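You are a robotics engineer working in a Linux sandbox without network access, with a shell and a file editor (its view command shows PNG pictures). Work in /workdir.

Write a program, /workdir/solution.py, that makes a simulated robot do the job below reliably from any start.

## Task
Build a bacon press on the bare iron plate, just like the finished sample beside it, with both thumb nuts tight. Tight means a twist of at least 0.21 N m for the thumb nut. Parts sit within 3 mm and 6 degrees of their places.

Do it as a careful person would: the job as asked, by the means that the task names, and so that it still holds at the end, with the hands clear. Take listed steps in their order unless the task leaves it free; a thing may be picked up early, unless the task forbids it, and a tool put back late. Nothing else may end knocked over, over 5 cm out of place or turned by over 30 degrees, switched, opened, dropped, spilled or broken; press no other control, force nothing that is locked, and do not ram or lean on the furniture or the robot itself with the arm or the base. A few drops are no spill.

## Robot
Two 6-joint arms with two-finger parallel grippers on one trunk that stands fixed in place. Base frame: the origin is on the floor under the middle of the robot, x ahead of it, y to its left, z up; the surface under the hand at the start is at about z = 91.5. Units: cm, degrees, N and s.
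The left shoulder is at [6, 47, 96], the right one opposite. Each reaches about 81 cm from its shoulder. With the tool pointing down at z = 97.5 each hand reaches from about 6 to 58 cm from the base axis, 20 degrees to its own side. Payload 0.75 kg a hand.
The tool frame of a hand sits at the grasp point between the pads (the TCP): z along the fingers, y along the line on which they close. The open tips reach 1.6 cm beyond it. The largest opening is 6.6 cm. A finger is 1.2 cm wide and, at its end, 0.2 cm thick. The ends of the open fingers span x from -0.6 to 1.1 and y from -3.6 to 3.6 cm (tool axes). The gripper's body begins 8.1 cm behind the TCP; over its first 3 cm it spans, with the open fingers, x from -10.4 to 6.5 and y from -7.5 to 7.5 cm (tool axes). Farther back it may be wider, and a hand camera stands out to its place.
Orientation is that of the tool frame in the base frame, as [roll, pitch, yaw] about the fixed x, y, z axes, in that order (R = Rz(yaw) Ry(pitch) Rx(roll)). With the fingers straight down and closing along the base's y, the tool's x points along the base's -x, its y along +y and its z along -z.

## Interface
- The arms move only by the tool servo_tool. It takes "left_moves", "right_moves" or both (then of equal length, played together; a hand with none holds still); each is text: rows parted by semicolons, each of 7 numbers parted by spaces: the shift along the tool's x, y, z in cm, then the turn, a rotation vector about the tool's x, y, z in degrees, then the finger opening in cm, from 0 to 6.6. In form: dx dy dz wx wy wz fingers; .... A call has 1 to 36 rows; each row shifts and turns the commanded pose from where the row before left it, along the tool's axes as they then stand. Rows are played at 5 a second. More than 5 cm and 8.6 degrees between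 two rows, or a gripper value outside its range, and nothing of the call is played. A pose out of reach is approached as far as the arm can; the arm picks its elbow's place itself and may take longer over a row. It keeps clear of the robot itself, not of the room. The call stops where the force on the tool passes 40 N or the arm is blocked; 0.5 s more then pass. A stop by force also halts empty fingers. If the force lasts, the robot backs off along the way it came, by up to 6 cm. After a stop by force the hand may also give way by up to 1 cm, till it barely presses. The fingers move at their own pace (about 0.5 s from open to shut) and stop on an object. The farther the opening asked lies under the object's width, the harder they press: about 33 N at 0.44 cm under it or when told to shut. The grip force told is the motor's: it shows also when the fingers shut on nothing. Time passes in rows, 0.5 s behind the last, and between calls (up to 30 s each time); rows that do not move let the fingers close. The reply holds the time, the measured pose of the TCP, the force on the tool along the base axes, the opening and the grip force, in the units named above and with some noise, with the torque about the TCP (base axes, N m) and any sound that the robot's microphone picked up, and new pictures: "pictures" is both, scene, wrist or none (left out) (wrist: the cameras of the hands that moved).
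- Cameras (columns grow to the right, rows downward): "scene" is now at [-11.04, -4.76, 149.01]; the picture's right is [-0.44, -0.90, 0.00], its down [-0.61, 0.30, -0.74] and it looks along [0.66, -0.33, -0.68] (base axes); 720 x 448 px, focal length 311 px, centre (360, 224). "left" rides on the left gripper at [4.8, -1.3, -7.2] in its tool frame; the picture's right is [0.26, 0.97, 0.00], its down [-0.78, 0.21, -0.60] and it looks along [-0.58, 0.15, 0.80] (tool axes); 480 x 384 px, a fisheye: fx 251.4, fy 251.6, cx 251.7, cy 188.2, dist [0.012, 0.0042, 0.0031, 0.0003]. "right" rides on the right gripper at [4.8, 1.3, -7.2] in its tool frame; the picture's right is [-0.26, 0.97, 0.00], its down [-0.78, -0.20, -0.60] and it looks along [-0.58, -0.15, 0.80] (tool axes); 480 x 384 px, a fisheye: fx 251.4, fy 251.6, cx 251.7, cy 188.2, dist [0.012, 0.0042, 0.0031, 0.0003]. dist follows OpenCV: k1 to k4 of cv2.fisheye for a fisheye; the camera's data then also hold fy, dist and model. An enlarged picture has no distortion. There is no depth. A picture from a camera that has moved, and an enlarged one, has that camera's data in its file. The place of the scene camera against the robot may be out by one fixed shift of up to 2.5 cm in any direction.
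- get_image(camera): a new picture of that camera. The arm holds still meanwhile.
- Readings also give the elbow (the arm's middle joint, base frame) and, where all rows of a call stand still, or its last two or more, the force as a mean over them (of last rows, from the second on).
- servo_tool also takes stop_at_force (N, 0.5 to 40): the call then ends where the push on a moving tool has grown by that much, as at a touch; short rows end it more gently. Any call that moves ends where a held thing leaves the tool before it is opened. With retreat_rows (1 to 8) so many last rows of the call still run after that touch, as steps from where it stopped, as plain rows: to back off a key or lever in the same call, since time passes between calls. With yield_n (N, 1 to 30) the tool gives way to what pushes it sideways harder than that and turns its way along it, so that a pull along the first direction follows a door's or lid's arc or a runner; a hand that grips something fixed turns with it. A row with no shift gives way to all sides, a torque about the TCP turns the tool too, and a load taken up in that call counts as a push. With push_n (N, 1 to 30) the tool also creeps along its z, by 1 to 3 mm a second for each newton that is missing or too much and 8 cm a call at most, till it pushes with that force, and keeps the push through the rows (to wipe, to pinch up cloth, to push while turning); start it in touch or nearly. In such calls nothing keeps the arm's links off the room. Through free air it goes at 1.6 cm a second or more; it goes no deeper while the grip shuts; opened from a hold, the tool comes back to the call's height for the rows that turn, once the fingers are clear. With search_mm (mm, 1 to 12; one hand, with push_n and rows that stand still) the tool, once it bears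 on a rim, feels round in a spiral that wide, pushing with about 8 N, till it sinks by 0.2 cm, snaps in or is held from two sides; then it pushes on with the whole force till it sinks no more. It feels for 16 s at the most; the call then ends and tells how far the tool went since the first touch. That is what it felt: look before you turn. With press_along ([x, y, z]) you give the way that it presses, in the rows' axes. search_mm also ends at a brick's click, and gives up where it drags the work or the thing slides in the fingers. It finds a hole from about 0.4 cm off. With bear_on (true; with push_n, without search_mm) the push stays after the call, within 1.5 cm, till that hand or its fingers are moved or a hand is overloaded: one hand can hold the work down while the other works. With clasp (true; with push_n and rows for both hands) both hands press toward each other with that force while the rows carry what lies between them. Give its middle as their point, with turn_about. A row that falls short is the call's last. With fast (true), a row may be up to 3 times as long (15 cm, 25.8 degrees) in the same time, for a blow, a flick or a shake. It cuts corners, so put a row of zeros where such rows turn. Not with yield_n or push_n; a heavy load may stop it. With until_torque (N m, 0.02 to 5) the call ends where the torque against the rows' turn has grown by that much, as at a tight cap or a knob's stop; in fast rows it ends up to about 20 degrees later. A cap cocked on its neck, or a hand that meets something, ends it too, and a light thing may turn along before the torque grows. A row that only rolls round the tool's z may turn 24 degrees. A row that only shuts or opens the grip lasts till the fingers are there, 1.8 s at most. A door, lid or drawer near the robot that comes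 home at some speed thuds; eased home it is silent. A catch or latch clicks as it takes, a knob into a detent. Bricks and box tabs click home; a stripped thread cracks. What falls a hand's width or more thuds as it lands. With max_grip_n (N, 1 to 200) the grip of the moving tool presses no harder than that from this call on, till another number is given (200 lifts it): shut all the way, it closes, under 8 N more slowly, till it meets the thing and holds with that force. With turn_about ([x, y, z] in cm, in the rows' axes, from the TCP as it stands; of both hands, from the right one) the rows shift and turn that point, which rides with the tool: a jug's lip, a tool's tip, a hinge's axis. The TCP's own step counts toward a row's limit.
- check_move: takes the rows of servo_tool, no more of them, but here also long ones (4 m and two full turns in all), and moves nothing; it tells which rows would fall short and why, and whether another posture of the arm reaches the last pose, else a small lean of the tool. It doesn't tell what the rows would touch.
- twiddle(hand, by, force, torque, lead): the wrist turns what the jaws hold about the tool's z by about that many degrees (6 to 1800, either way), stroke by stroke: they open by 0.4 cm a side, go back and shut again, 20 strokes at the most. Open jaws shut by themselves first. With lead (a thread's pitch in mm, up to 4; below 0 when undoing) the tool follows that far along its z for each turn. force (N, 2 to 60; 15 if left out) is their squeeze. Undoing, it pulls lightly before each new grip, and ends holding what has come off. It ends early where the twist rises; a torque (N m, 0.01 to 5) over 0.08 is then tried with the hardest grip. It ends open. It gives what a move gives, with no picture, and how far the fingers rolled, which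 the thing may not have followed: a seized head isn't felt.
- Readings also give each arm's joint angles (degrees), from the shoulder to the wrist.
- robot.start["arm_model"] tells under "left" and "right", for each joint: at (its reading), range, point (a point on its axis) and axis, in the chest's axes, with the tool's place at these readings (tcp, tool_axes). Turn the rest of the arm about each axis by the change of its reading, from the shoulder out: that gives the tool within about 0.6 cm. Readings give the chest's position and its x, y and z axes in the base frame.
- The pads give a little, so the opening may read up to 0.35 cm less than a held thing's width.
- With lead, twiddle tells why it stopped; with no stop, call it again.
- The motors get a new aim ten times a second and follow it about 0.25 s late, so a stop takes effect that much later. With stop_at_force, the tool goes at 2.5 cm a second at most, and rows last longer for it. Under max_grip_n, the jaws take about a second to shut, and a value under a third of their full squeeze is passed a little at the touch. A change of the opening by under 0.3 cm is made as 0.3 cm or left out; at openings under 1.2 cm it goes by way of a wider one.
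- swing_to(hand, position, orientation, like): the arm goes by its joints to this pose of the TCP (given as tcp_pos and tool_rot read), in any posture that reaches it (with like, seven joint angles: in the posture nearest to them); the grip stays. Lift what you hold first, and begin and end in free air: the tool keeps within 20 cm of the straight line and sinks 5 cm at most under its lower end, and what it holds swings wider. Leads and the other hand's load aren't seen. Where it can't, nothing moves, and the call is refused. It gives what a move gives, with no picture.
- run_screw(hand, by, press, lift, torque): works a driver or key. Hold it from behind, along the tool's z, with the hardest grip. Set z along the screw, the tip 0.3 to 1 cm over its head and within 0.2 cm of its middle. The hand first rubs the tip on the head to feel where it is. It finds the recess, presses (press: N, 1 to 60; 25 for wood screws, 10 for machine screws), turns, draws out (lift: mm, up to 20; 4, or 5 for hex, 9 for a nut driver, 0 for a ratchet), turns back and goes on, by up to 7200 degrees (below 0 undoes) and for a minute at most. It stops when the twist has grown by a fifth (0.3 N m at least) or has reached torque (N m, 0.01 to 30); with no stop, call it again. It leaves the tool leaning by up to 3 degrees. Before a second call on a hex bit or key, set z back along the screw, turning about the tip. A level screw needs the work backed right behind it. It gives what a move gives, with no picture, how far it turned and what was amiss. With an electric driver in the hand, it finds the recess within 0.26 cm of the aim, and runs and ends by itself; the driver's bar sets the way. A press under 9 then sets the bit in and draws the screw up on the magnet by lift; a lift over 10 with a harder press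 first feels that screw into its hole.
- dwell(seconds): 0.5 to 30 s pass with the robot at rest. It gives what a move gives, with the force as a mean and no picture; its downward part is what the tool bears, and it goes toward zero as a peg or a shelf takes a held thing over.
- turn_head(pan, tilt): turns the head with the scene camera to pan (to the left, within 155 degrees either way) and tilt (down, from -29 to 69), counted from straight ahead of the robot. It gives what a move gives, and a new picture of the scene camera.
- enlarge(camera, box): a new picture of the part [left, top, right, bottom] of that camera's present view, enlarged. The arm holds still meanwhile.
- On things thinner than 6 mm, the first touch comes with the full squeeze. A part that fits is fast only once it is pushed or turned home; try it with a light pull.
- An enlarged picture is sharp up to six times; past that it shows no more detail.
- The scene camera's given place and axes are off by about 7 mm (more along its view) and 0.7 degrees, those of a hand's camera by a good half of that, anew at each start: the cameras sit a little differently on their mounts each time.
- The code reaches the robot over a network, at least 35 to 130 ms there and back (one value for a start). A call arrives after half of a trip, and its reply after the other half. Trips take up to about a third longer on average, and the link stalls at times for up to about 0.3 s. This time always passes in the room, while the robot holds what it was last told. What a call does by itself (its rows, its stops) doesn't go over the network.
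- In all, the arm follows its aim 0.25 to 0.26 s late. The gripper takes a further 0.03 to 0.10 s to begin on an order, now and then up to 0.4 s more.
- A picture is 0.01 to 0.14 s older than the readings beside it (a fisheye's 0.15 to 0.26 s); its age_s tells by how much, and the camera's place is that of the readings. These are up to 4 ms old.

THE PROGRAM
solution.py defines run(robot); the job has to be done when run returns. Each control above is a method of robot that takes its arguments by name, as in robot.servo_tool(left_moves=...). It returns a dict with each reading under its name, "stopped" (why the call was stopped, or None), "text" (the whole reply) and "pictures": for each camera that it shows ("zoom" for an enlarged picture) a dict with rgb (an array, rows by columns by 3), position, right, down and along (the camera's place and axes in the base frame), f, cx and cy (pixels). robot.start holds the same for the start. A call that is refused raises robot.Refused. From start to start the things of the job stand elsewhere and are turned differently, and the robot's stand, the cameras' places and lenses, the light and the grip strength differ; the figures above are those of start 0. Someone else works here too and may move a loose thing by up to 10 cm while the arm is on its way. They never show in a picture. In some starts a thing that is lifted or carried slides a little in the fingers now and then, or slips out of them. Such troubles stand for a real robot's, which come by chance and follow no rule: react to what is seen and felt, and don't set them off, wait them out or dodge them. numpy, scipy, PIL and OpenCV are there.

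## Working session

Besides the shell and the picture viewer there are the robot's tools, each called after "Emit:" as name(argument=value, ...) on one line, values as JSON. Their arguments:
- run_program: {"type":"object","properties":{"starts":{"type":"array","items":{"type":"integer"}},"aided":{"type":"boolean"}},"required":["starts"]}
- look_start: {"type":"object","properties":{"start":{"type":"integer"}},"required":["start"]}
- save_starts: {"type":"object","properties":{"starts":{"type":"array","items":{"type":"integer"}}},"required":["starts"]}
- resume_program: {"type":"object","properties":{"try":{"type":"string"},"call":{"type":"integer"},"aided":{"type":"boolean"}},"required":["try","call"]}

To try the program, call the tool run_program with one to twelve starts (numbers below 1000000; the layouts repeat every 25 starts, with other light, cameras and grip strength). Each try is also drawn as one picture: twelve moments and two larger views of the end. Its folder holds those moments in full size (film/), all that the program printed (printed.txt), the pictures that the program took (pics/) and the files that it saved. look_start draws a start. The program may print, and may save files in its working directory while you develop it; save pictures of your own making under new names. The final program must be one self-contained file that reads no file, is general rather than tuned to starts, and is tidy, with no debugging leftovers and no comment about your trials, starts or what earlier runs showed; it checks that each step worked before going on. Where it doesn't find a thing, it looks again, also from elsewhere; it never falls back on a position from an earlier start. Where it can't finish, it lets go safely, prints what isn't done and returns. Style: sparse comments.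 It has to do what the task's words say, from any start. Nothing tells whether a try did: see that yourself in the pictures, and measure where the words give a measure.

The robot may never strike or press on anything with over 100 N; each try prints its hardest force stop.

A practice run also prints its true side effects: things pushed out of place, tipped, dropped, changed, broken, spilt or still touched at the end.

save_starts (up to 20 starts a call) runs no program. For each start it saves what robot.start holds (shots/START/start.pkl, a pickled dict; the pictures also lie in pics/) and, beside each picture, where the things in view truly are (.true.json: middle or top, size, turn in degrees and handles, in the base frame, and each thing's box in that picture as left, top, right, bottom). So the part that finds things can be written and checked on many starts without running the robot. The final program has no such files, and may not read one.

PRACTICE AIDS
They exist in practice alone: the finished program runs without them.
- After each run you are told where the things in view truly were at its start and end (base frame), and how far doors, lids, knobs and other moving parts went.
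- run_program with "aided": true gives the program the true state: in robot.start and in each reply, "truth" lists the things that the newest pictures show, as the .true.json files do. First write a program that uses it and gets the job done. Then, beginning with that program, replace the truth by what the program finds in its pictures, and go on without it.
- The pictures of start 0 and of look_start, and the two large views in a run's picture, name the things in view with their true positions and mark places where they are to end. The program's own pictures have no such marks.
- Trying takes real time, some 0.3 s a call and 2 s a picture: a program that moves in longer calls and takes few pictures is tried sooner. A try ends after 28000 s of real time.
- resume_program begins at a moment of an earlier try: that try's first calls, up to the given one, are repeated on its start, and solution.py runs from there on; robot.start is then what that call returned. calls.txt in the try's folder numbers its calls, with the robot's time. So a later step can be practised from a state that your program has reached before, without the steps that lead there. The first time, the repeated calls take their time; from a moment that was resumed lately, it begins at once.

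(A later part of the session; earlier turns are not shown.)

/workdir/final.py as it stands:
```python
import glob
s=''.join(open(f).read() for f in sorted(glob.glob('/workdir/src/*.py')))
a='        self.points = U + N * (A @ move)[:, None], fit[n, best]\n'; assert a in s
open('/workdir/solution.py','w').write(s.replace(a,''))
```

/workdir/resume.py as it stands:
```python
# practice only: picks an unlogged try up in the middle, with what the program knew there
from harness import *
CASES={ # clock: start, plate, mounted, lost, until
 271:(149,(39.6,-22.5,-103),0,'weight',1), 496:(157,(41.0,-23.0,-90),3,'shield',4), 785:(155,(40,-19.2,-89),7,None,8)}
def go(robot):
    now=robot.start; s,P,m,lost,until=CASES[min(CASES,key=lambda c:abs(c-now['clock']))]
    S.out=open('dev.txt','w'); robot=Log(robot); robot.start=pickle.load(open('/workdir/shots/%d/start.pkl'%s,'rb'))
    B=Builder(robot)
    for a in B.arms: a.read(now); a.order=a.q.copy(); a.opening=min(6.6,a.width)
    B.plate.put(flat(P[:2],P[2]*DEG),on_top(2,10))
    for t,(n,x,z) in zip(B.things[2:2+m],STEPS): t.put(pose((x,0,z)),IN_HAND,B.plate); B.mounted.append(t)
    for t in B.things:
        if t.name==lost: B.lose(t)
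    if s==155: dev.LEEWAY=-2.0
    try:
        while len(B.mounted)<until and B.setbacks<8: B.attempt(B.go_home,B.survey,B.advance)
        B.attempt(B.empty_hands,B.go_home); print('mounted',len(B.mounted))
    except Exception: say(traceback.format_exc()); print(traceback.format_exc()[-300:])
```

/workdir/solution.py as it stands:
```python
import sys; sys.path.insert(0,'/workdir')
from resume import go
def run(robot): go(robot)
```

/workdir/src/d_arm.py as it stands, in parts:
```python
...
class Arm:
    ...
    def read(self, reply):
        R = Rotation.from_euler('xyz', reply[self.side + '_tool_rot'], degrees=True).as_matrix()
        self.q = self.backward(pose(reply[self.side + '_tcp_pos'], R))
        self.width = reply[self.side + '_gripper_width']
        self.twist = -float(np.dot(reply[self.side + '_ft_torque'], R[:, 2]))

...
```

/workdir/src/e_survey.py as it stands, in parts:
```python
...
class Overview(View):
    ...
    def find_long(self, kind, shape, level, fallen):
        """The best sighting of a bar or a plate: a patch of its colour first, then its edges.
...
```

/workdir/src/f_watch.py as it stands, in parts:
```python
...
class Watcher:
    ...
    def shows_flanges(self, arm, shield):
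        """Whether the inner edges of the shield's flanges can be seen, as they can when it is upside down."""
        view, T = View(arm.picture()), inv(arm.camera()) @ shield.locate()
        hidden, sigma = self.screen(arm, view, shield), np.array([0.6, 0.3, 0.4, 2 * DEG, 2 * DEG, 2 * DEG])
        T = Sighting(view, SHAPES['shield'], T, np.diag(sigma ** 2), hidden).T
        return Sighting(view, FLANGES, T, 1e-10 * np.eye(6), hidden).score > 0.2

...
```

```bash
cd /workdir && sed -i 's/hidden).score > 0.2$/hidden).score > 0.135/' src/f_watch.py && grep -n "0.135" src/f_watch.py; grep -v " go " runs/041_start157/dev.txt | cut -c1-230 | head -70; grep -v " go \| see \|offsets" runs/040_start149/dev.txt | cut -c1-170 | head -70
```

```text
205:        return Sighting(view, FLANGES, T, 1e-10 * np.eye(6), hidden).score > 0.135
   5 497.5 survey 1.4s real 533 plate[58.9 23.3] sample[ 41.2 -24. ] shield? ferrule[ 42.5 -40.2] ferrule[36.5  3.1] grip[ 54.8 -42.4] nut[31.  17.5] nut[ 42.5 -48. ]
   5 497.5   offsets [0. 0. 0. 0. 0. 0.] [0. 0. 0. 0. 0. 0.] scene [0.03 0.79 0.83] plate true [ 38.8 -23.4  96.9] err [20.13 46.7   0.05] yaw 32.8 tilt 0/0.0
   5 497.5 calibrate right
   7 502.2  fingers 0.91 [ 0.33 -0.23 -0.53] [ 0.03 -0.04  0.11]
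   8 502.2   see grip OK 0.87 0.95 sd [3.67 3.89 2.  ] d [-2.01 -0.24 -1.08] [-3.4  1.3  1.3] true [ 53.  -41.9  92.5] err [-0.34  0.44  0.  ] yaw -2.1 tilt 0/0.0
   8 502.2   see ferrule OK 0.69 1.00 sd [0.54 0.55 0.39] d [-0.03  0.26  0.21] [ 0.1  0.4 -0.7] true [ 41.  -40.   92.3] err [-0.31  0.9   0.  ] tilt 0/0.0
   8 502.2   see nut OK 0.69 1.00 sd [0.44 0.39 0.38] d [ 0.02 -0.15 -0.06] [-0.6 -0.4  0. ] true [ 41.1 -47.8  92.2] err [-0.62  0.97  0.05] tilt 0/0.0
   8 502.2  look_around right -> True 0.4s
  10 508.9   see plate FAIL 0.45 0.63 sd [0.85 1.65 0.63] d [0. 0. 0.] [0. 0. 0.] true [ 38.8 -23.4  96.9] err [18.15 47.93  0.05] yaw 32.8 tilt 0/0.0
  10 508.9   see weight OK 0.60 0.78 sd [0.86 1.64 0.65] d [ 1.9  -0.14 -0.15] [ 2.4  0.  -2.8] true [ 38.8 -23.3  93.3] err [18.11 46.68 -0.02] yaw 31.0 tilt 0/3.0
  10 508.9   see plate OK 0.52 0.47 sd [0.41 0.39 0.31] d [-0.09 -0.06 -0.1 ] [-1.   0.5  0.5] true [ 38.8 -23.4  96.9] err [18.66 46.62  0.05] yaw 32.0 tilt 0/0.0
  10 508.9   see ferrule OK 0.75 1.00 sd [0.57 0.51 0.29] d [-0.19 -0.03  0.07] [-0.   0.1 -0.1] true [35.1  2.7 92.3] err [0.22 0.57 0.  ] tilt 0/0.0
  10 508.9   see nut OK 0.70 1.00 sd [0.4  0.39 0.29] d [-0.06 -0.06  0.17] [ 0.   0.2 -0. ] true [29.7 17.  92.2] err [0.37 0.59 0.05] tilt 0/0.0
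  10 508.9   see spacer OK 0.51 0.85 sd [0.28 0.26 0.25] d [ 0.04 -0.09 -0.28] [-0.2  0.4 -0. ] true [ 41.4 -19.5  95.6] err [16.02 37.88 -0.14] tilt 0/0.3
  10 508.9  look_around right -> True 0.4s
  12 516.1   see grip OK 0.90 0.65 sd [0.41 0.4  0.31] d [ 0.39  0.46 -0.04] [ 0.   0.4 -0. ] true [ 53.  -41.9  92.5] err [1.16 0.23 0.  ] yaw -0.4 tilt 0/0.0
  12 516.1   see nut OK 0.80 1.00 sd [0.22 0.23 0.22] d [-0.1  -0.02  0.12] [-0.   0.1  0.1] true [ 41.1 -47.8  92.2] err [0.99 0.1  0.05] tilt 0/0.0
  12 516.1  look_around right -> True 0.2s
  14 521.5   see grip OK 0.88 0.54 sd [0.33 0.33 0.28] d [-0.25  0.04 -0.02] [ 0.1  0.1 -0.1] true [ 53.  -41.9  92.5] err [1.03 0.24 0.  ] yaw -0.3 tilt 0/0.0
  14 521.5   see ferrule OK 0.77 0.98 sd [0.19 0.21 0.18] d [-0.02 -0.02  0.01] [ 0.   0.1 -0. ] true [ 41.  -40.   92.3] err [0.78 0.25 0.  ] tilt 0/0.0
  14 521.5  look_around right -> True 0.2s
  19 525.0 survey 0.8s real 565 plate[57.7 23.2] sample[ 40.6 -23.7] shield? ferrule[ 41.8 -39.8] ferrule[35.6  3.2] grip[ 54.2 -41.8] nut[30.2 17.5] nut[ 41.9 -47.6]
  19 525.0   offsets [-0.86  0.57 -1.14  2.66 -1.26 -1.39] [0. 0. 0. 0. 0. 0.] scene [0.03 1.24 0.75] plate true [ 38.8 -23.4  96.9] err [18.94 46.65  0.05] yaw 32.9 tilt 0/0.0
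  19 525.0 find_on_stud shield?
  19 525.0  calibrate left
  21 529.5   fingers 0.74 [ 0.26  0.47 -0.4 ] [ 0.13  0.22 -0.06]
  22 529.5    see plate OK 0.56 0.23 sd [3.16 2.91 2.1 ] d [-1.04 -0.94 -0.  ] [-0.9  1.  -1.4] true [ 38.8 -23.4  96.9] err [18.72 46.89  0.05] yaw 32.7 tilt 0/0.0
  22 529.5    see weight OK 0.65 0.39 sd [0.19 0.26 0.53] d [-0.09 -0.54  1.1 ] [ 2.  -0.6  0.5] true [ 38.8 -23.3  93.3] err [17.46 47.34  0.1 ] yaw 32.7 tilt 0/3.7
  22 529.5    see spacer FAIL 0.44 0.30 sd [0.19 0.21 0.28] d [0. 0. 0.] [0. 0. 0.] true [ 41.4 -19.5  95.6] err [14.89 48.35  0.  ] tilt 0/0.0
  22 529.5    see weight OK 0.69 0.48 sd [3.1  2.89 2.02] d [-0.03  2.12  0.04] [-2.5 -0.7 -0.7] true [ 38.8 -23.3  93.3] err [21.09 45.48  0.07] yaw 29.8 tilt 0/2.9
  22 529.5    see plate FAIL 0.38 0.38 sd [0.39 0.36 0.39] d [0. 0. 0.] [0. 0. 0.] true [ 38.8 -23.4  96.9] err [21.09 45.63  0.05] yaw 31.3 tilt 0/0.0
  22 529.5    see spacer FAIL 0.38 1.00 sd [0.4  0.37 0.43] d [0. 0. 0.] [0. 0. 0.] true [ 41.4 -19.5  95.6] err [18.63 46.47  0.  ] tilt 0/0.0
  22 529.5    see spacer FAIL 0.35 0.65 sd [0.4  0.37 0.42] d [0. 0. 0.] [0. 0. 0.] true [ 41.4 -19.5  95.6] err [18.31 36.95 -0.15] tilt 0/0.4
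  22 529.5   look_around left -> True 0.5s
  24 532.6    see weight OK 0.62 0.47 sd [0.24 0.2  0.32] d [ 0.49 -0.22 -0.73] [-1.7 -0.7 -0. ] true [ 38.8 -23.3  93.3] err [18.76 46.52  0.1 ] yaw 30.5 tilt 0/4.1
  24 532.6    see plate FAIL 0.43 0.49 sd [0.15 0.18 0.23] d [0. 0. 0.] [0. 0. 0.] true [ 38.8 -23.4  96.9] err [18.88 46.77  0.05] yaw 31.5 tilt 0/0.0
  24 532.6    see spacer FAIL 0.23 0.45 sd [0.19 0.22 0.27] d [0. 0. 0.] [0. 0. 0.] true [ 41.4 -19.5  95.6] err [16.41 47.62  0.  ] tilt 0/0.0
  24 532.6    see plate OK 0.54 0.45 sd [0.22 0.21 0.32] d [-0.02 -0.03  0.66] [ 1.8 -0.1 -0.3] true [ 38.8 -23.4  96.9] err [16.49 48.04  0.05] yaw 34.2 tilt 0/0.0
  24 532.6    see weight OK 0.51 0.40 sd [0.18 0.17 0.21] d [0.41 0.09 0.42] [ 0.5 -0.4  0. ] true [ 38.8 -23.3  93.3] err [16.16 47.87  0.19] yaw 32.8 tilt 0/3.3
  24 532.6    see spacer FAIL 0.42 0.30 sd [0.16 0.19 0.23] d [0. 0. 0.] [0. 0. 0.] true [ 41.4 -19.5  95.6] err [13.54 49.06  0.  ] tilt 0/0.0
  24 532.6   look_around left -> True 0.4s
  26 536.5    see weight OK 0.66 0.50 sd [0.3  0.37 0.3 ] d [-0.03 -0.53  0.49] [ 0.   0.  -0.3] true [ 38.8 -23.3  93.3] err [16.27 47.77  0.24] yaw 31.0 tilt 0/3.2
  26 536.5    see plate FAIL 0.49 0.37 sd [0.16 0.19 0.2 ] d [0. 0. 0.] [0. 0. 0.] true [ 38.8 -23.4  96.9] err [16.35 48.12  0.05] yaw 32.1 tilt 0/0.0
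  26 536.5    see spacer FAIL 0.39 0.78 sd [0.19 0.22 0.26] d [0. 0. 0.] [0. 0. 0.] true [ 41.4 -19.5  95.6] err [13.83 48.97  0.  ] tilt 0/0.0
  26 536.5    see plate OK 0.59 0.26 sd [0.31 0.37 0.3 ] d [ 0.27  0.13 -0.69] [-1.5 -0.5 -0.6] true [ 38.8 -23.4  96.9] err [16.13 48.31  0.05] yaw 34.5 tilt 0/0.0
  26 536.5    see weight FAIL 0.39 0.52 sd [0.19 0.18 0.21] d [0. 0. 0.] [0. 0. 0.] true [ 38.8 -23.3  93.3] err [16.08 47.98  0.24] yaw 33.8 tilt 0/3.8
  26 536.5    see spacer FAIL 0.37 0.82 sd [0.2  0.21 0.25] d [0. 0. 0.] [0. 0. 0.] true [ 41.4 -19.5  95.6] err [13.4  49.16  0.  ] tilt 0/0.0
  26 536.5   look_around left -> True 0.4s
  28 541.5    see plate FAIL 0.20 0.50 sd [0.3  0.34 0.32] d [0. 0. 0.] [0. 0. 0.] true [ 38.8 -23.4  96.9] err [16.35 48.12  0.05] yaw 32.1 tilt 0/0.0
  28 541.5    see weight FAIL 0.31 0.60 sd [0.3  0.34 0.31] d [0. 0. 0.] [0. 0. 0.] true [ 38.8 -23.3  93.3] err [16.27 47.77  0.24] yaw 31.0 tilt 0/3.2
  28 541.5   look_around left -> False 0.2s
  30 543.9   see plate FAIL 0.21 0.55 sd [0.3  0.36 0.33] d [0. 0. 0.] [0. 0. 0.] true [ 38.8 -23.4  96.9] err [16.35 48.12  0.05] yaw 32.1 tilt 0/0.0
  30 543.9   see weight FAIL 0.33 0.50 sd [0.3  0.36 0.33] d [0. 0. 0.] [0. 0. 0.] true [ 38.8 -23.3  93.3] err [16.27 47.77  0.24] yaw 31.0 tilt 0/3.2
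  30 543.9  look_around left -> False 0.2s
  31 543.9  see shield FAIL 0.39 0.82 sd [0.31 0.36 0.56] d [0. 0. 0.] [0. 0. 0.] true [ 35.1 -17.1  92.6] err [20.05 41.82  4.5 ] yaw 32.1 tilt 160/0.0
  33 548.1   see weight OK 0.55 0.68 sd [0.22 0.19 0.25] d [-0.02  0.06 -0.55] [-0.6  0.3  0.4] true [ 38.8 -23.3  93.3] err [16.25 47.81  0.21] yaw 31.5 tilt 0/3.0
  33 548.1   see plate OK 0.59 0.61 sd [0.16 0.16 0.21] d [0.08 0.09 0.33] [-0.1  0.  -0.2] true [ 38.8 -23.4  96.9] err [16.57 48.02  0.05] yaw 32.2 tilt 0/0.0
  33 548.1   see spacer FAIL 0.25 1.00 sd [0.16 0.17 0.22] d [0. 0. 0.] [0. 0. 0.] true [ 41.4 -19.5  95.6] err [14.03 48.87  0.  ] tilt 0/0.0
  33 548.1   see plate OK 0.58 0.60 sd [0.23 0.21 0.26] d [0.12 0.09 0.22] [-0.3 -0.1 -0.3] true [ 38.8 -23.4  96.9] err [16.66 47.99  0.05] yaw 31.9 tilt 0/0.0
  33 548.1   see weight OK 0.54 0.68 sd [0.14 0.14 0.2 ] d [-0.04  0.02 -0.49] [-0.5  0.3  0.4] true [ 38.8 -23.3  93.3] err [16.46 47.7   0.11] yaw 31.5 tilt 0/3.0
  33 548.1   see spacer FAIL 0.26 1.00 sd [0.16 0.17 0.22] d [0. 0. 0.] [0. 0. 0.] true [ 41.4 -19.5  95.6] err [14.04 48.89  0.  ] tilt 0/0.0
  33 548.1  look_around left -> True 0.5s
  34 548.1  see shield OK 0.77 0.68 sd [0.16 0.17 0.48] d [ 0.2   0.19 -0.98] [-3.7 -0.1 -0.2] true [ 35.1 -17.1  92.6] err [20.52 41.54  3.65] yaw 32.1 tilt 160/3.4
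  34 548.1 scout shield?
  36 553.2   see plate FAIL 0.31 0.71 sd [0.29 0.33 0.28] d [0. 0. 0.] [0. 0. 0.] true [ 38.8 -23.4  96.9] err [16.7  47.97  0.05] yaw 32.3 tilt 0/0.0
  36 553.2   see weight FAIL 0.41 0.85 sd [0.29 0.33 0.28] d [0. 0. 0.] [0. 0. 0.] true [ 38.8 -23.3  93.3] err [16.55 47.66  0.15] yaw 31.7 tilt 0/3.3
  36 553.2  look_around left -> False 0.2s
  37 553.2  survey 0.4s real 600 shield?
  37 553.2    offsets [ 0.55  0.49 -1.    2.74 -1.25 -1.39] [ 1.04 -0.1   1.7  -1.36  0.45 -0.35] scene [ 0.2   2.14 -0.1 ] plate true [ 38.8 -23.4  96.9] err [16.7  47.97  0.05] yaw 32.3 tilt 0/0.0
  37 553.2  survey 0.3s real 601 shield?
   5 272.1 survey 1.6s real 263 plate[ 42.7 -23.4] sample[59.6 12.2] weight[ 35.  -26.1] spacer[ 64.1 -12. ] spacer[ 55.2 -37. ] shield[37.  10.9] ferrule[ 55.6 -20.7] fe
   5 272.1 calibrate right
   7 277.2  fingers 0.83 [ 0.3  -0.06 -0.11] [ 0.05 -0.09  0.14]
   8 277.2  look_around right -> True 0.5s
  10 279.9  look_around right -> True 0.8s
  12 284.4  look_around right -> True 0.8s
  14 290.6  look_around right -> True 0.4s
  19 294.7 survey 0.6s real 298 plate[ 40.6 -22.9] sample[58.1 12.7] spacer[ 62.4 -11.7] spacer[ 53.1 -36.5] shield[35.5 11.5] ferrule[ 53.7 -20.2] ferrule[ 46.2 -39.4] g
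  19 294.7 examine weight[ 33.4 -25.5]
  21 298.7  look_around right -> True 0.4s
  22 298.7  IDENT weight {'weight': '0.75/1.00', 'lying weight': '0.37/1.00'} true [ 32.9 -25.4  93. ] err [ 0.6  -0.61  0.25] yaw 0.4 tilt 15/14.8
  27 302.6 survey 0.6s real 312 plate[ 40.5 -22.9] sample[58.  12.6] spacer[ 62.3 -11.8] spacer[ 53.  -36.5] shield[35.3 11.3] ferrule[ 53.7 -20.3] ferrule[ 46.2 -39.4] g
  27 302.6 plan_mount weight[ 33.6 -26. ] -> (3.70,weight[ 33.6 -26. ],(1.59,right,1.00,0.00,-0.00),(2.11,right,1.32,0.00,-0.00)) 0.1s
  27 302.6 take weight[ 33.6 -26. ] (1.59,right,1.00,0.00,-0.00)
  34 313.7  grip 0.0 w 5.19 33.1 moved [-0.04  0.05 -0.06]
  36 315.1 mount weight[ 33.8 -26.1] 0 1.20 (2.11,right,1.32,0.00,-0.00)
  36 315.1  thread weight[ 33.8 -26.1] 0 1.32
  49 330.6    FELT weight 11.03 seen 11.07
  49 330.6   hop weight[ 40.5 -23.1] -> False 0.2s
  65 345.7    FELT weight 11.14 seen 11.22
  65 345.7   hop weight[ 40.5 -22.9] -> False 0.2s
  73 354.5    FELT weight 11.13 seen 11.24
  73 354.5   hop weight[ 40.7 -23.1] -> False 0.2s
  79 361.1    FELT weight 11.13 seen 11.24
  79 361.1   hop weight[ 40.8 -22.9] -> False 0.2s
  86 369.2    FELT weight 11.16 seen 11.24
  86 369.2   hop weight[ 40.6 -23. ] -> False 0.2s
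 104 386.1    FELT weight 10.78 seen 10.88
 104 386.1   hop weight[ 40.6 -23.2] -> False 0.2s
 111 394.0    FELT weight 10.77 seen 10.88
 111 394.0   hop weight[ 40.4 -22.9] -> False 0.2s
 117 400.5    FELT weight 10.77 seen 10.82
 117 400.5   hop weight[ 40.4 -23.2] -> False 0.2s
 124 408.6    FELT weight 10.80 seen 10.86
 124 408.6   hop weight[ 40.6 -23. ] -> False 0.2s
 140 422.4    FELT weight 9.86 seen 9.93
 140 422.4   hop weight[ 40.2 -23.1] -> True 0.2s
 140 422.4  lower weight[ 40.2 -23.1] 1.20 1.32
 143 425.4   FELT weight 8.68 seen 8.75
 148 430.8    FELT weight 8.70 seen 8.77
 148 430.8   hop weight[ 40.2 -23.1] -> False 0.2s
 154 437.2    FELT weight 7.80 seen 8.27
 154 437.2   hop weight[ 40.2 -23.3] -> True 0.2s
 161 445.7   FELT weight 1.19 seen 1.24
 161 445.7  let_go right T[0.  0.  1.2] [0.08 0.08 0.1  0.02 0.02 0.02] plate[ 40.2 -23.2]
 162 446.9   grip 6.6 w 6.55 0.0 moved [ 0.09 -0.01  0.08]
 165 450.6  seated weight[ 40.2 -23.2] -> True 0.2s
```

```bash
cd /workdir && python3 final.py && python3 -c "import solution" && wc -l solution.py && awk 'length>120{print FILENAME": "FNR": "length}' solution.py && grep -n "open(\|np.load\|pickle\|imwrite\|\.save(" solution.py; diff <(cat src_035/*.py) <(cat src/*.py)
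```

```text
2108 solution.py
solution.py: 1016: 121
171a172,178
> def channel():
>     """The shield as it lies upside down, with its flanges up."""
>     flanges = [[outline(13.5, 0.2, 0, z) + [0, y, 0] for z in (0.3, 1.0)] for y in (-1.7, 1.7)]
>     web = [outline(13.5, 3.6, 0, z) for z in (0, 0.3)]
>     return Shape((13.5, 3.6, 1.0), [web] + flanges, [ring(0.39, 0.3, x) for x in (-STUD_X, STUD_X)])
> 
> 
203a211
> CHANNEL = channel()
450a459,461
> ASKEW = np.array([0, 0, 0.25, 4 * DEG, 4 * DEG, 0])  # more doubt about a propped part
> 
> 
470c481
<         return SHAPES[self.kind]
---
>         return CHANNEL if self.upturned else SHAPES[self.kind]
549c560
<         self.calibrated, self.misses = False, 0
---
>         self.calibrated, self.misses, self.failures = False, 0, 0
859,860c870,873
<     def find_long(self, kind, shape, level):
<         """The best sighting of a bar or a plate: a patch of its colour first, then its edges."""
---
>     def find_long(self, kind, shape, level, fallen):
>         """The best sighting of a bar or a plate: a patch of its colour first, then its edges.
> 
>         A bar that has fallen may also lean on something."""
876a890,892
>             for yaw in yaws[k] + np.array([-12, 0, 12]) * DEG if fallen and kind in COLOURS else ():
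>                 fits.append(self.fit(kind, shape, flat(grid[i, j], yaw, level + 0.8), on_top(1.0, 5) + 2 * ASKEW))
>                 fits[-1].merit -= 0.15
914d929
< ASKEW = np.array([0, 0, 0.25, 4 * DEG, 4 * DEG, 0])  # more doubt about a propped part
1002c1017,1018
<             found = max((view.find_long(kind, shapes[kind], level) for kind in thing.kinds), key=lambda fit: fit.merit)
---
>             fits = [view.find_long(kind, shapes[kind], level, thing.strayed and not thing.known) for kind in thing.kinds]
>             found = max(fits, key=lambda fit: fit.merit)
1015c1031,1032
<         thing.known, thing.doubtful, thing.strayed, thing.carrier = False, True, True, None
---
>         thing.known, thing.upturned, thing.carrier = False, False, None
>         thing.doubtful = thing.strayed = True
1107,1108c1124,1125
<         hidden, sigma = self.screen(arm, view, shield), np.array([0.6, 0.15, 0.15, 2 * DEG, 2 * DEG, 1 * DEG])
<         T = Sighting(view, shield.shape, T, np.diag(sigma ** 2), hidden).T
---
>         hidden, sigma = self.screen(arm, view, shield), np.array([0.6, 0.3, 0.4, 2 * DEG, 2 * DEG, 2 * DEG])
>         T = Sighting(view, SHAPES['shield'], T, np.diag(sigma ** 2), hidden).T
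1183a1201
> LEEWAY = 1.5  # how far beyond that the parts that are lighter than the weight can still be mounted
1313a1332,1335
>     def stud_hold(self, x):
>         """Where a stud is taken to pull the plate: over the stack, but with enough of it between the fingers."""
>         return self.on_stud(x, min(self.stack_height(), STUD_TOP - 0.9 - HOLDS['plate'][0]))
> 
1571,1572c1593,1596
<         supposed = part.shape, part.locate()
<         if not any(self.identify(self.visit(part.xy, turn), part) for turn in (0, 60, -60)):
---
>         supposed, part.upturned = (part.shape, part.locate()), False
>         seen = any(self.identify(self.visit(part.xy, turn), part) for turn in (0, 60, -60))
>         bars = [other for other in self.loose() if not (other is part or other.shape.small or part.shape.small)]
>         if not seen or any(np.linalg.norm(other.xy - part.xy) < 2.5 for other in bars):
1613a1638,1639
>         if thing.kind == 'shield' and thing.strayed and not thing.upturned:
>             thing.upturned = self.shows_flanges(arm, thing)
1620a1647
>         arm.failures += 1
1627a1655
>         arm.failures = 0
1651d1678
<         part.upturned = part.kind == 'shield' and part.strayed and self.shows_flanges(arm, part)
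1739d1765
<             shield.upturned = False
1754c1780
<         self.close_on(self.plate, lambda: self.on_stud(x, self.stack_height()), grasp)
---
>         self.close_on(self.plate, partial(self.stud_hold, x), grasp)
1768c1794
<         studs = {x: self.on_stud(x, self.stack_height()) for x in (-STUD_X, STUD_X)}
---
>         studs = {x: self.stud_hold(x) for x in (-STUD_X, STUD_X)}
1798a1825,1826
>             if arm.failures > 2:
>                 arm.forget()
2011a2040,2043
>         for part in parts:
>             if part.strayed:
>                 self.phantoms.append((part.shape, part.locate()))
>                 self.lose(part)
2033c2065
<         if self.off_station(self.plate.locate()) < 0:
---
>         if self.off_station(self.plate.locate()) < (LEEWAY if self.mounted else 0):
```

```bash
cd /workdir && python3 - <<'E'
p='src/f_watch.py'
s=open(p).read()
old="""            fits = [view.find_long(kind, shapes[kind], level, thing.strayed and not thing.known) for kind in thing.kinds]
"""
new="""            fallen = thing.strayed and not thing.known
            fits = [view.find_long(kind, shapes[kind], level, fallen) for kind in thing.kinds]
"""
assert old in s
open(p,'w').write(s.replace(old,new))
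E
python3 final.py && python3 -c "import solution" && awk 'length>120{print FILENAME": "FNR": "length}' solution.py; python3 -m pyflakes solution.py 2>&1 | head; cp solution.py solution_042.py; grep -n "#" solution.py | head -80; nproc
```

```text
python3.13: No module named pyflakes
29:# ---------------------------------------------------------------- geometry
98:# ---------------------------------------------------------------- shapes
253:# ---------------------------------------------------------------- pictures
414:# ---------------------------------------------------------------- estimates
458:ASKEW = np.array([0, 0, 0.25, 4 * DEG, 4 * DEG, 0])  # more doubt about a propped part
508:# ---------------------------------------------------------------- arms
512:SAG = 0.048 * DEG  # what the shoulder needs on top of that to lift the arm, for each cm of reach
513:SPARED = np.array([0, 0.6, 0, 0.3, 0, 0]) * DEG  # smaller moves of these joints are left to the others
514:LADEN = np.array([[0, 0, -0.6, 0, 0, 0], [0, -0.15, -0.7, 0, 0, 0]]) * DEG  # more lead for carrying the weight
515:# Elbow angles, without and with the weight: near full stretch the joints' friction reads as a large force.
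517:LEVERAGE = 95.0  # the tool's reach plus twice the elbow's: beyond this the shoulder is too weak to raise the weight
781:# ---------------------------------------------------------------- the view from the head
784:# Brightness against the table top, and the log ratios of red to green and of green to blue.
923:# ---------------------------------------------------------------- keeping track of things
925:# The stack as on the sample, from below: part, place along the plate, height of its underside.
948:        self.phantoms = []  # (shape, pose) of what was taken for a part but is none
1184:# ---------------------------------------------------------------- planning
1186:# Height of the finger tips over a part's underside, and how far up the pads its middle lies.
1191:# Turning a toppled part over: what it becomes, the hand's lean as it takes it, and its lean and tilt as it lets go.
1199:END_HOLD = 5.6  # how far from its middle the shield is taken to turn it over
1200:STATION = 33.0, 47.5  # distances from the shoulder at which a stud can be worked on from straight above
1201:LEEWAY = 1.5  # how far beyond that the parts that are lighter than the weight can still be mounted
1236:        self.fumbles = []  # tool poses at which a grasp has failed
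1525:# ---------------------------------------------------------------- handling
1829:# ---------------------------------------------------------------- building
1831:AMPLE, FIRM = 0.36, 0.26  # N m, as felt: a twist that is plenty, and one that is enough if the fingers then slip
1841:        self.due = [-2, -1, -2, -1]  # tightening one nut can ease the other, so each gets a second turn
1897:            # A bar that catches at one end swings in the fingers, so that the hand shows only half of it.
2
```

```bash
cd /workdir && sed -n 1560,1850p solution.py
```

```text
    def calibrate(self, arm):
        """Measures the hand camera against the fingers, and the joints against the things on the table."""
        marks = [thing for thing in self.standing(self.sample, self.plate) if not thing.shape.small] or [self.plate]
        if not marks[0].known:
            raise Setback('the head camera shows too little')
        nearest, arm.opening = min(marks, key=lambda thing: arm.radius(thing.xy)), 3.0
        second, fingers_seen, views = self.plate if self.plate.known else nearest, False, 0
        for thing, turn, lean in ((nearest, 0, 0), (second, 0, 15), (nearest, 65, 0), (nearest, -65, 0)):
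            self.overlook(arm, thing.xy, turn, lean)
            fingers_seen = fingers_seen or self.look_at_fingers(arm)
            views += self.look_around(arm)
        arm.calibrated = fingers_seen and views > 1
        if not arm.calibrated:
            arm.forget()
            raise Setback('the %s hand camera shows too little' % arm.side)

    def ready(self, arm):
        """Whether a plan for the arm can go ahead; a first use is spent on calibration."""
        return arm.calibrated or self.calibrate(arm)

    def visit(self, xy, turn=0):
        """Brings the nearer hand's camera to bear on a spot. Returns that arm."""
        arm = min(self.arms, key=lambda arm: arm.radius(xy) + 15 * (arm is self.left))
        self.go_home(but=arm)
        self.ready(arm)
        arm.opening = 6.6
        self.overlook(arm, xy, turn)
        self.look_around(arm)
        return arm

    def examine(self, part):
        """Has a close look at a part that may have toppled."""
        supposed, part.upturned = (part.shape, part.locate()), False
        seen = any(self.identify(self.visit(part.xy, turn), part) for turn in (0, 60, -60))
        bars = [other for other in self.loose() if not (other is part or other.shape.small or part.shape.small)]
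        if not seen or any(np.linalg.norm(other.xy - part.xy) < 2.5 for other in bars):
            self.phantoms.append(supposed)
            self.lose(part)
            raise Setback('the %s cannot be made out' % part.name)
        part.doubtful = False

    def scout(self, thing):
        """Looks for a missing thing with the hand cameras: behind the tall things first, then all over the table."""
        views = [(tall.xy, turn) for tall in (self.plate, self.sample) if tall.known for turn in (-75, 75)]
        for xy, turn in views + [(xy, 0) for xy in lattice(WORK_LOW + 12, WORK_HIGH - 14, 27)]:
            self.scan(self.visit(xy, turn), thing)
            if thing.known:
                break

    def look_twice(self, arm, thing):
        """Looks at a thing, once more with wider doubt if need be."""
        if self.look(arm, thing):
            return True
        self.belief.loosen(thing, on_top(0.5, 3))
        self.belief.loosen(arm.offsets, np.full(6, 0.3 * DEG))
        return self.look(arm, thing)

    def require(self, arm, thing):
        """Gives a thing up as moved if it is not seen where it was."""
        arm.misses = 0 if self.look_twice(arm, thing) else arm.misses + 1
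        if arm.misses:
            if thing not in self.fixed:
                self.lose(thing)
            if arm.misses > 1 + (arm is self.right):
                arm.forget()
            raise Setback('the %s is not where it was' % thing.name)

    def close_on(self, thing, place, grasp):
        """Brings the fingers round a thing, whose grasped spot is place(), and shuts them."""
        _, arm, yaw, lean, tilt = grasp

        def aim():
            along = yaw + wrap(yaw_of(place()) - yaw, np.pi)
            return holding(thing.kind, place(), yaw if thing.shape.round or thing is self.plate else along, lean, tilt)

        arm.opening = opening_for(thing.kind)
        self.travel(arm, backed(aim(), thing.kind))
        if thing.kind == 'shield' and thing.strayed and not thing.upturned:
            thing.upturned = self.shows_flanges(arm, thing)
        for _ in range(3):
            self.require(arm, thing)
            off = between(arm.locate(), backed(aim(), thing.kind))
            if np.linalg.norm(off[:2]) < 0.6 and np.linalg.norm(off[3:]) < 3 * DEG:
                break
            arm.slide(backed(aim(), thing.kind))
        self.fumbles.append(aim())
        arm.failures += 1
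        arm.slide(aim() @ pose((0, 0, -0.9)))
        self.look(arm, thing)
        slack = 0.5 if thing is self.plate else 0.2
        if arm.settle(aim(), (0, 0, 1), 0.7 * slack, slack) > slack + 0.45:
            raise Setback('the fingers do not get down to the %s' % thing.name)
        self.shut(arm, thing)
        self.fumbles.pop()
        arm.failures = 0

    def shut(self, arm, thing):
        arm.grip(0.0)
        if abs(arm.width + 0.1 - (0.6 if thing is self.plate else thing.shape.width)) > 0.4:
            raise Setback('the fingers missed the %s' % thing.name)

    def take(self, part, grasp):
        part.doubtful = True
        self.close_on(part, part.locate, grasp)
        arm, T, W = grasp.arm, grasp.arm.locate(), part.locate()
        along = np.cross(T[:3, 1], W[:3, 2]) / np.linalg.norm(np.cross(T[:3, 1], W[:3, 2]))
        held = inv(T) @ pose(W[:3, 3], np.c_[along, T[:3, 1], np.cross(along, T[:3, 1])])
        held[1, 3] = 0
        if (T @ held)[:3, 0] @ W[:3, 0] < 0:
            held = held @ HALF_TURN
        if part.name == 'weight' and arm.leverage(T) > LEVERAGE:
            arm.slide(self.haul(arm, part, W, T)[1], 0.5, learn=False)
        part.put(held, IN_HAND * (4 if grasp.tilt else 1), arm)
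        arm.held, arm.origin = part, (W, grasp)
        self.load_changed(arm, part)
        arm.lift(3.0 if arm.laden else CARRY, 1.0)
        self.check_held(arm, exactly=False)
        part.doubtful = False

    def load_changed(self, arm, part):
        if part.name == 'weight':
            self.belief.loosen(arm.offsets, np.array([0, 0.4, 0.4, 0.2, 0.4, 0]) * DEG)

    def see_held(self, arm, pushed=False):
        """Measures how the part now sits between the fingers. Returns whether it could."""
        for sigma in (SWUNG if pushed and not arm.held.shape.round else SLIPPED, 4 * SLIPPED):
            self.belief.loosen(arm.held, sigma)
            if arm.holds and self.look(arm, arm.held):
                return True
        return False

    def check_held(self, arm, pushed=False, exactly=True):
        if not self.see_held(arm, pushed) and (exactly or not arm.holds):
            raise Setback('the %s has slipped' % arm.held.name)

    def setting(self, part, W, yaw):
        """The tool's pose that puts the held part at W, with the hand turned near yaw."""
        tool = inv(self.belief.value[part])
        turn = wrap(yaw - heading(-(W @ tool)[:3, 0]))
        return W @ pose(R=about_z(turn if part.shape.round else np.pi * np.round(turn / np.pi))) @ tool

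    def let_go(self, arm, T, sigma, carrier=None, shove=np.zeros(3)):
        part, arm.held = arm.held, None
        part.put(T, sigma, carrier)
        if shove.any():
            arm.slide(shifted(arm.locate(), shove), 0.5, learn=False)
        arm.grip(opening_for(part.kind))
        self.load_changed(arm, part)

    def put_down(self, W, grasp, righting=False):
        """Leaves the held part on the table: the same way up as it was, or else turned over."""
        arm, part = grasp.arm, grasp.arm.held
        T = holding(part.kind, W, grasp.yaw, grasp.lean)
        shove = (T - self.haul(arm, part, W, T)[1])[:3, 3] if arm.laden else np.zeros(3)

        def aim(gap):
            R = self.setting(part, W, grasp.yaw)[:3, :3]
            if righting or not arm.reaches(pose(T[:3, 3] - shove, R), -1):
                R = facing(grasp.yaw, grasp.lean, grasp.tilt)
            X = apply(pose(R=R) @ self.belief.value[part], np.vstack(part.shape.solids + part.shape.lines))
            return pose(np.r_[W[:2, 3] - (X.min(0) + X.max(0))[:2] / 2, TABLE + gap - X[:, 2].min()] - shove, R)

        self.travel(arm, arm.raised(aim(0), 5.0))
        self.check_held(arm, exactly=False)
        arm.slide(aim(0.5), 1.0)
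        arm.slide(aim(-0.15), 0.3, learn=False)
        self.let_go(arm, flat(W[:2, 3], grasp.yaw if righting else yaw_of(part.locate())), on_top(0.4, 3), shove=shove)
        arm.slide(backed(arm.locate(), part.kind))
        if righting:
            part.kind, part.doubtful = RIGHTING[part.kind][0], True
        else:
            self.require(arm, part)

    def relay(self, part, lane=()):
        """Moves a part to a better place, turning it over if it has toppled. Returns whether there was a way."""
        righting = part.kind in RIGHTING and self.plan_righting(part, lane)
        plan = righting or self.plan_relay(part, lane)
        if plan and self.ready(plan[1].arm):
            self.take(part, plan[1])
            self.put_down(*plan[2:], bool(righting))
        return bool(plan)

    def drag(self, part):
        """Draws a bar out of a tight place by one end. Returns whether there was a way."""
        plan = not part.shape.small and self.plan_drag(part)
        if plan and self.ready(plan[1].arm):
            _, grasp, x, shift = plan
            arm, part.doubtful = grasp.arm, True
            self.close_on(part, lambda: part.locate() @ pose((x, 0, 0)), grasp)
            part.put(shifted(part.locate(), shift), on_top(1, 10))
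            arm.slide(shifted(arm.locate(), shift), 0.6, learn=False)
            arm.grip(opening_for(part.kind))
            arm.slide(backed(arm.locate(), part.kind))
        return bool(plan)

    def turn_over(self, shield):
        """Lifts an upturned shield by one end in a loose grip and lays it down the other way up.

        Returns whether there was a way."""
        plan = shield.upturned and self.plan_turn(shield, shield.locate())
        if plan:
            arm, (_, yaw, poses) = self.right, plan
            end = pose(inv(shield.locate())[:3, :2] @ unit(yaw) * END_HOLD)
            shield.doubtful = True
            self.close_on(shield, lambda: shield.locate() @ end, Grasp(0, arm, yaw, 0, 0))
            self.lose(shield)
            try:
                arm.grip(0.0, max_grip_n=7)
                arm.follow([q for A, B in zip(poses, poses[1:]) for q in arm.pace(*map(arm.joints_for, (A, B)), 1.0)])
            finally:
                arm.grip(opening_for('shield'), max_grip_n=200)
            arm.slide(backed(arm.locate(), 'shield'))
        return bool(plan)

    def set_aside(self, arm):
        plan = self.plan_spot(arm, arm.held, self.spots(arm.held, ()), arm.origin[1].lean)
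        self.put_down(*plan[1:] if plan else arm.origin)

    def pull(self, x, grasp, shift):
        self.close_on(self.plate, partial(self.stud_hold, x), grasp)
        arm, T = grasp.arm, grasp.arm.locate()
        arm.slide(shifted(T, shift), 0.8, learn=False)
        self.plate.put(shifted(self.plate.locate(), (arm.locate() - T)[:3, 3] * [1, 1, 0]), on_top(1, 15))
        arm.grip(opening_for('plate'))
        for part in self.loose():
            if propped(part.locate()):
                self.lose(part)
        arm.slide(backed(arm.locate(), 'plate'))

    def shift_plate(self, shunned=()):
        """One step toward having the plate where the right hand can work on it: clears its way, or pulls it.

        Returns whether there was a way."""
        studs = {x: self.stud_hold(x) for x in (-STUD_X, STUD_X)}
        grasps = {x: list(filter(None, (self.grasp(arm, self.plate, W, lean) for arm in self.arms for lean in LEANS)))
                  for x, W in studs.items()}
        stuck = set()
        for x, shift, lane, blocking in self.lanes([x for x in studs if grasps[x]], shunned):
            for part in sorted(blocking, key=lambda part: self.right.radius(part.xy)):
                if part not in stuck and self.relay(part, lane):
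                    return True
                stuck.add(part)
            plan = not blocking and self.plan_pull(studs[x], grasps[x], shift)
            if plan:
                shut_in = self.shut_in(self.loose(), self.plate, lane[-1])
                if not any(self.relay(part, lane) for part in shut_in) and self.ready(plan[1].arm):
                    self.pull(x, *plan[1:])
                return True
        return False

    def recover(self):
        """Frees the hands after a setback, keeping hold of what they still carry."""
        for arm in self.arms:
            if arm.held and not arm.holds:
                self.lose(arm.held)
                arm.held = None
            if arm.laden and arm.leverage(arm.locate()) > LEVERAGE + 5:
                sink = np.eye(6)[1] * self.level(arm.held) / arm.radius(arm.held.xy)
                arm.follow(arm.pace(arm.q, arm.q + sink, 0.5) or [arm.q], learn=False)
                self.let_go(arm, flat(arm.held.xy, yaw_of(arm.held.locate())), on_top(0.4, 3))
            if not arm.held and not arm.opening:
                arm.grip(min(6.6, arm.width + 1.6))
            if arm.locate()[2, 3] < TABLE + HOVER + 2:
                arm.lift(TABLE + HOVER + 3 - arm.locate()[2, 3])
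            if arm.failures > 2:
                arm.forget()


# ---------------------------------------------------------------- building

AMPLE, FIRM = 0.36, 0.26  # N m, as felt: a twist that is plenty, and one that is enough if the fingers then slip


class Builder(Handler):
    """Stacks the parts on the studs and tightens the nuts."""

    def __init__(self, robot):
        super().__init__(robot)
        self.sought, self.relaid, self.setbacks, self.troubled = [], [], 0, False
        self.idle_twists = [0.04]
        self.due = [-2, -1, -2, -1]  # tightening one nut can ease the other, so each gets a second turn

    def take_aim(self, part, x, yaw, move):
        """Measures the held part, the plate and the tips of the studs from the side, and ends above them."""
        arm, studs, views = self.right, [x] if part.shape.round else [-STUD_X, STUD_X], 0
        for i, T in enumerate(islice(self.viewpoints(arm, self.setting(part, self.on_stud(x, HOVER), yaw), studs), 4)):
            (arm.slide if i else move)(T)
            if not i:
                self.check_held(arm)
            if (self.look if views else self.look_twice)(arm, self.plate):
```

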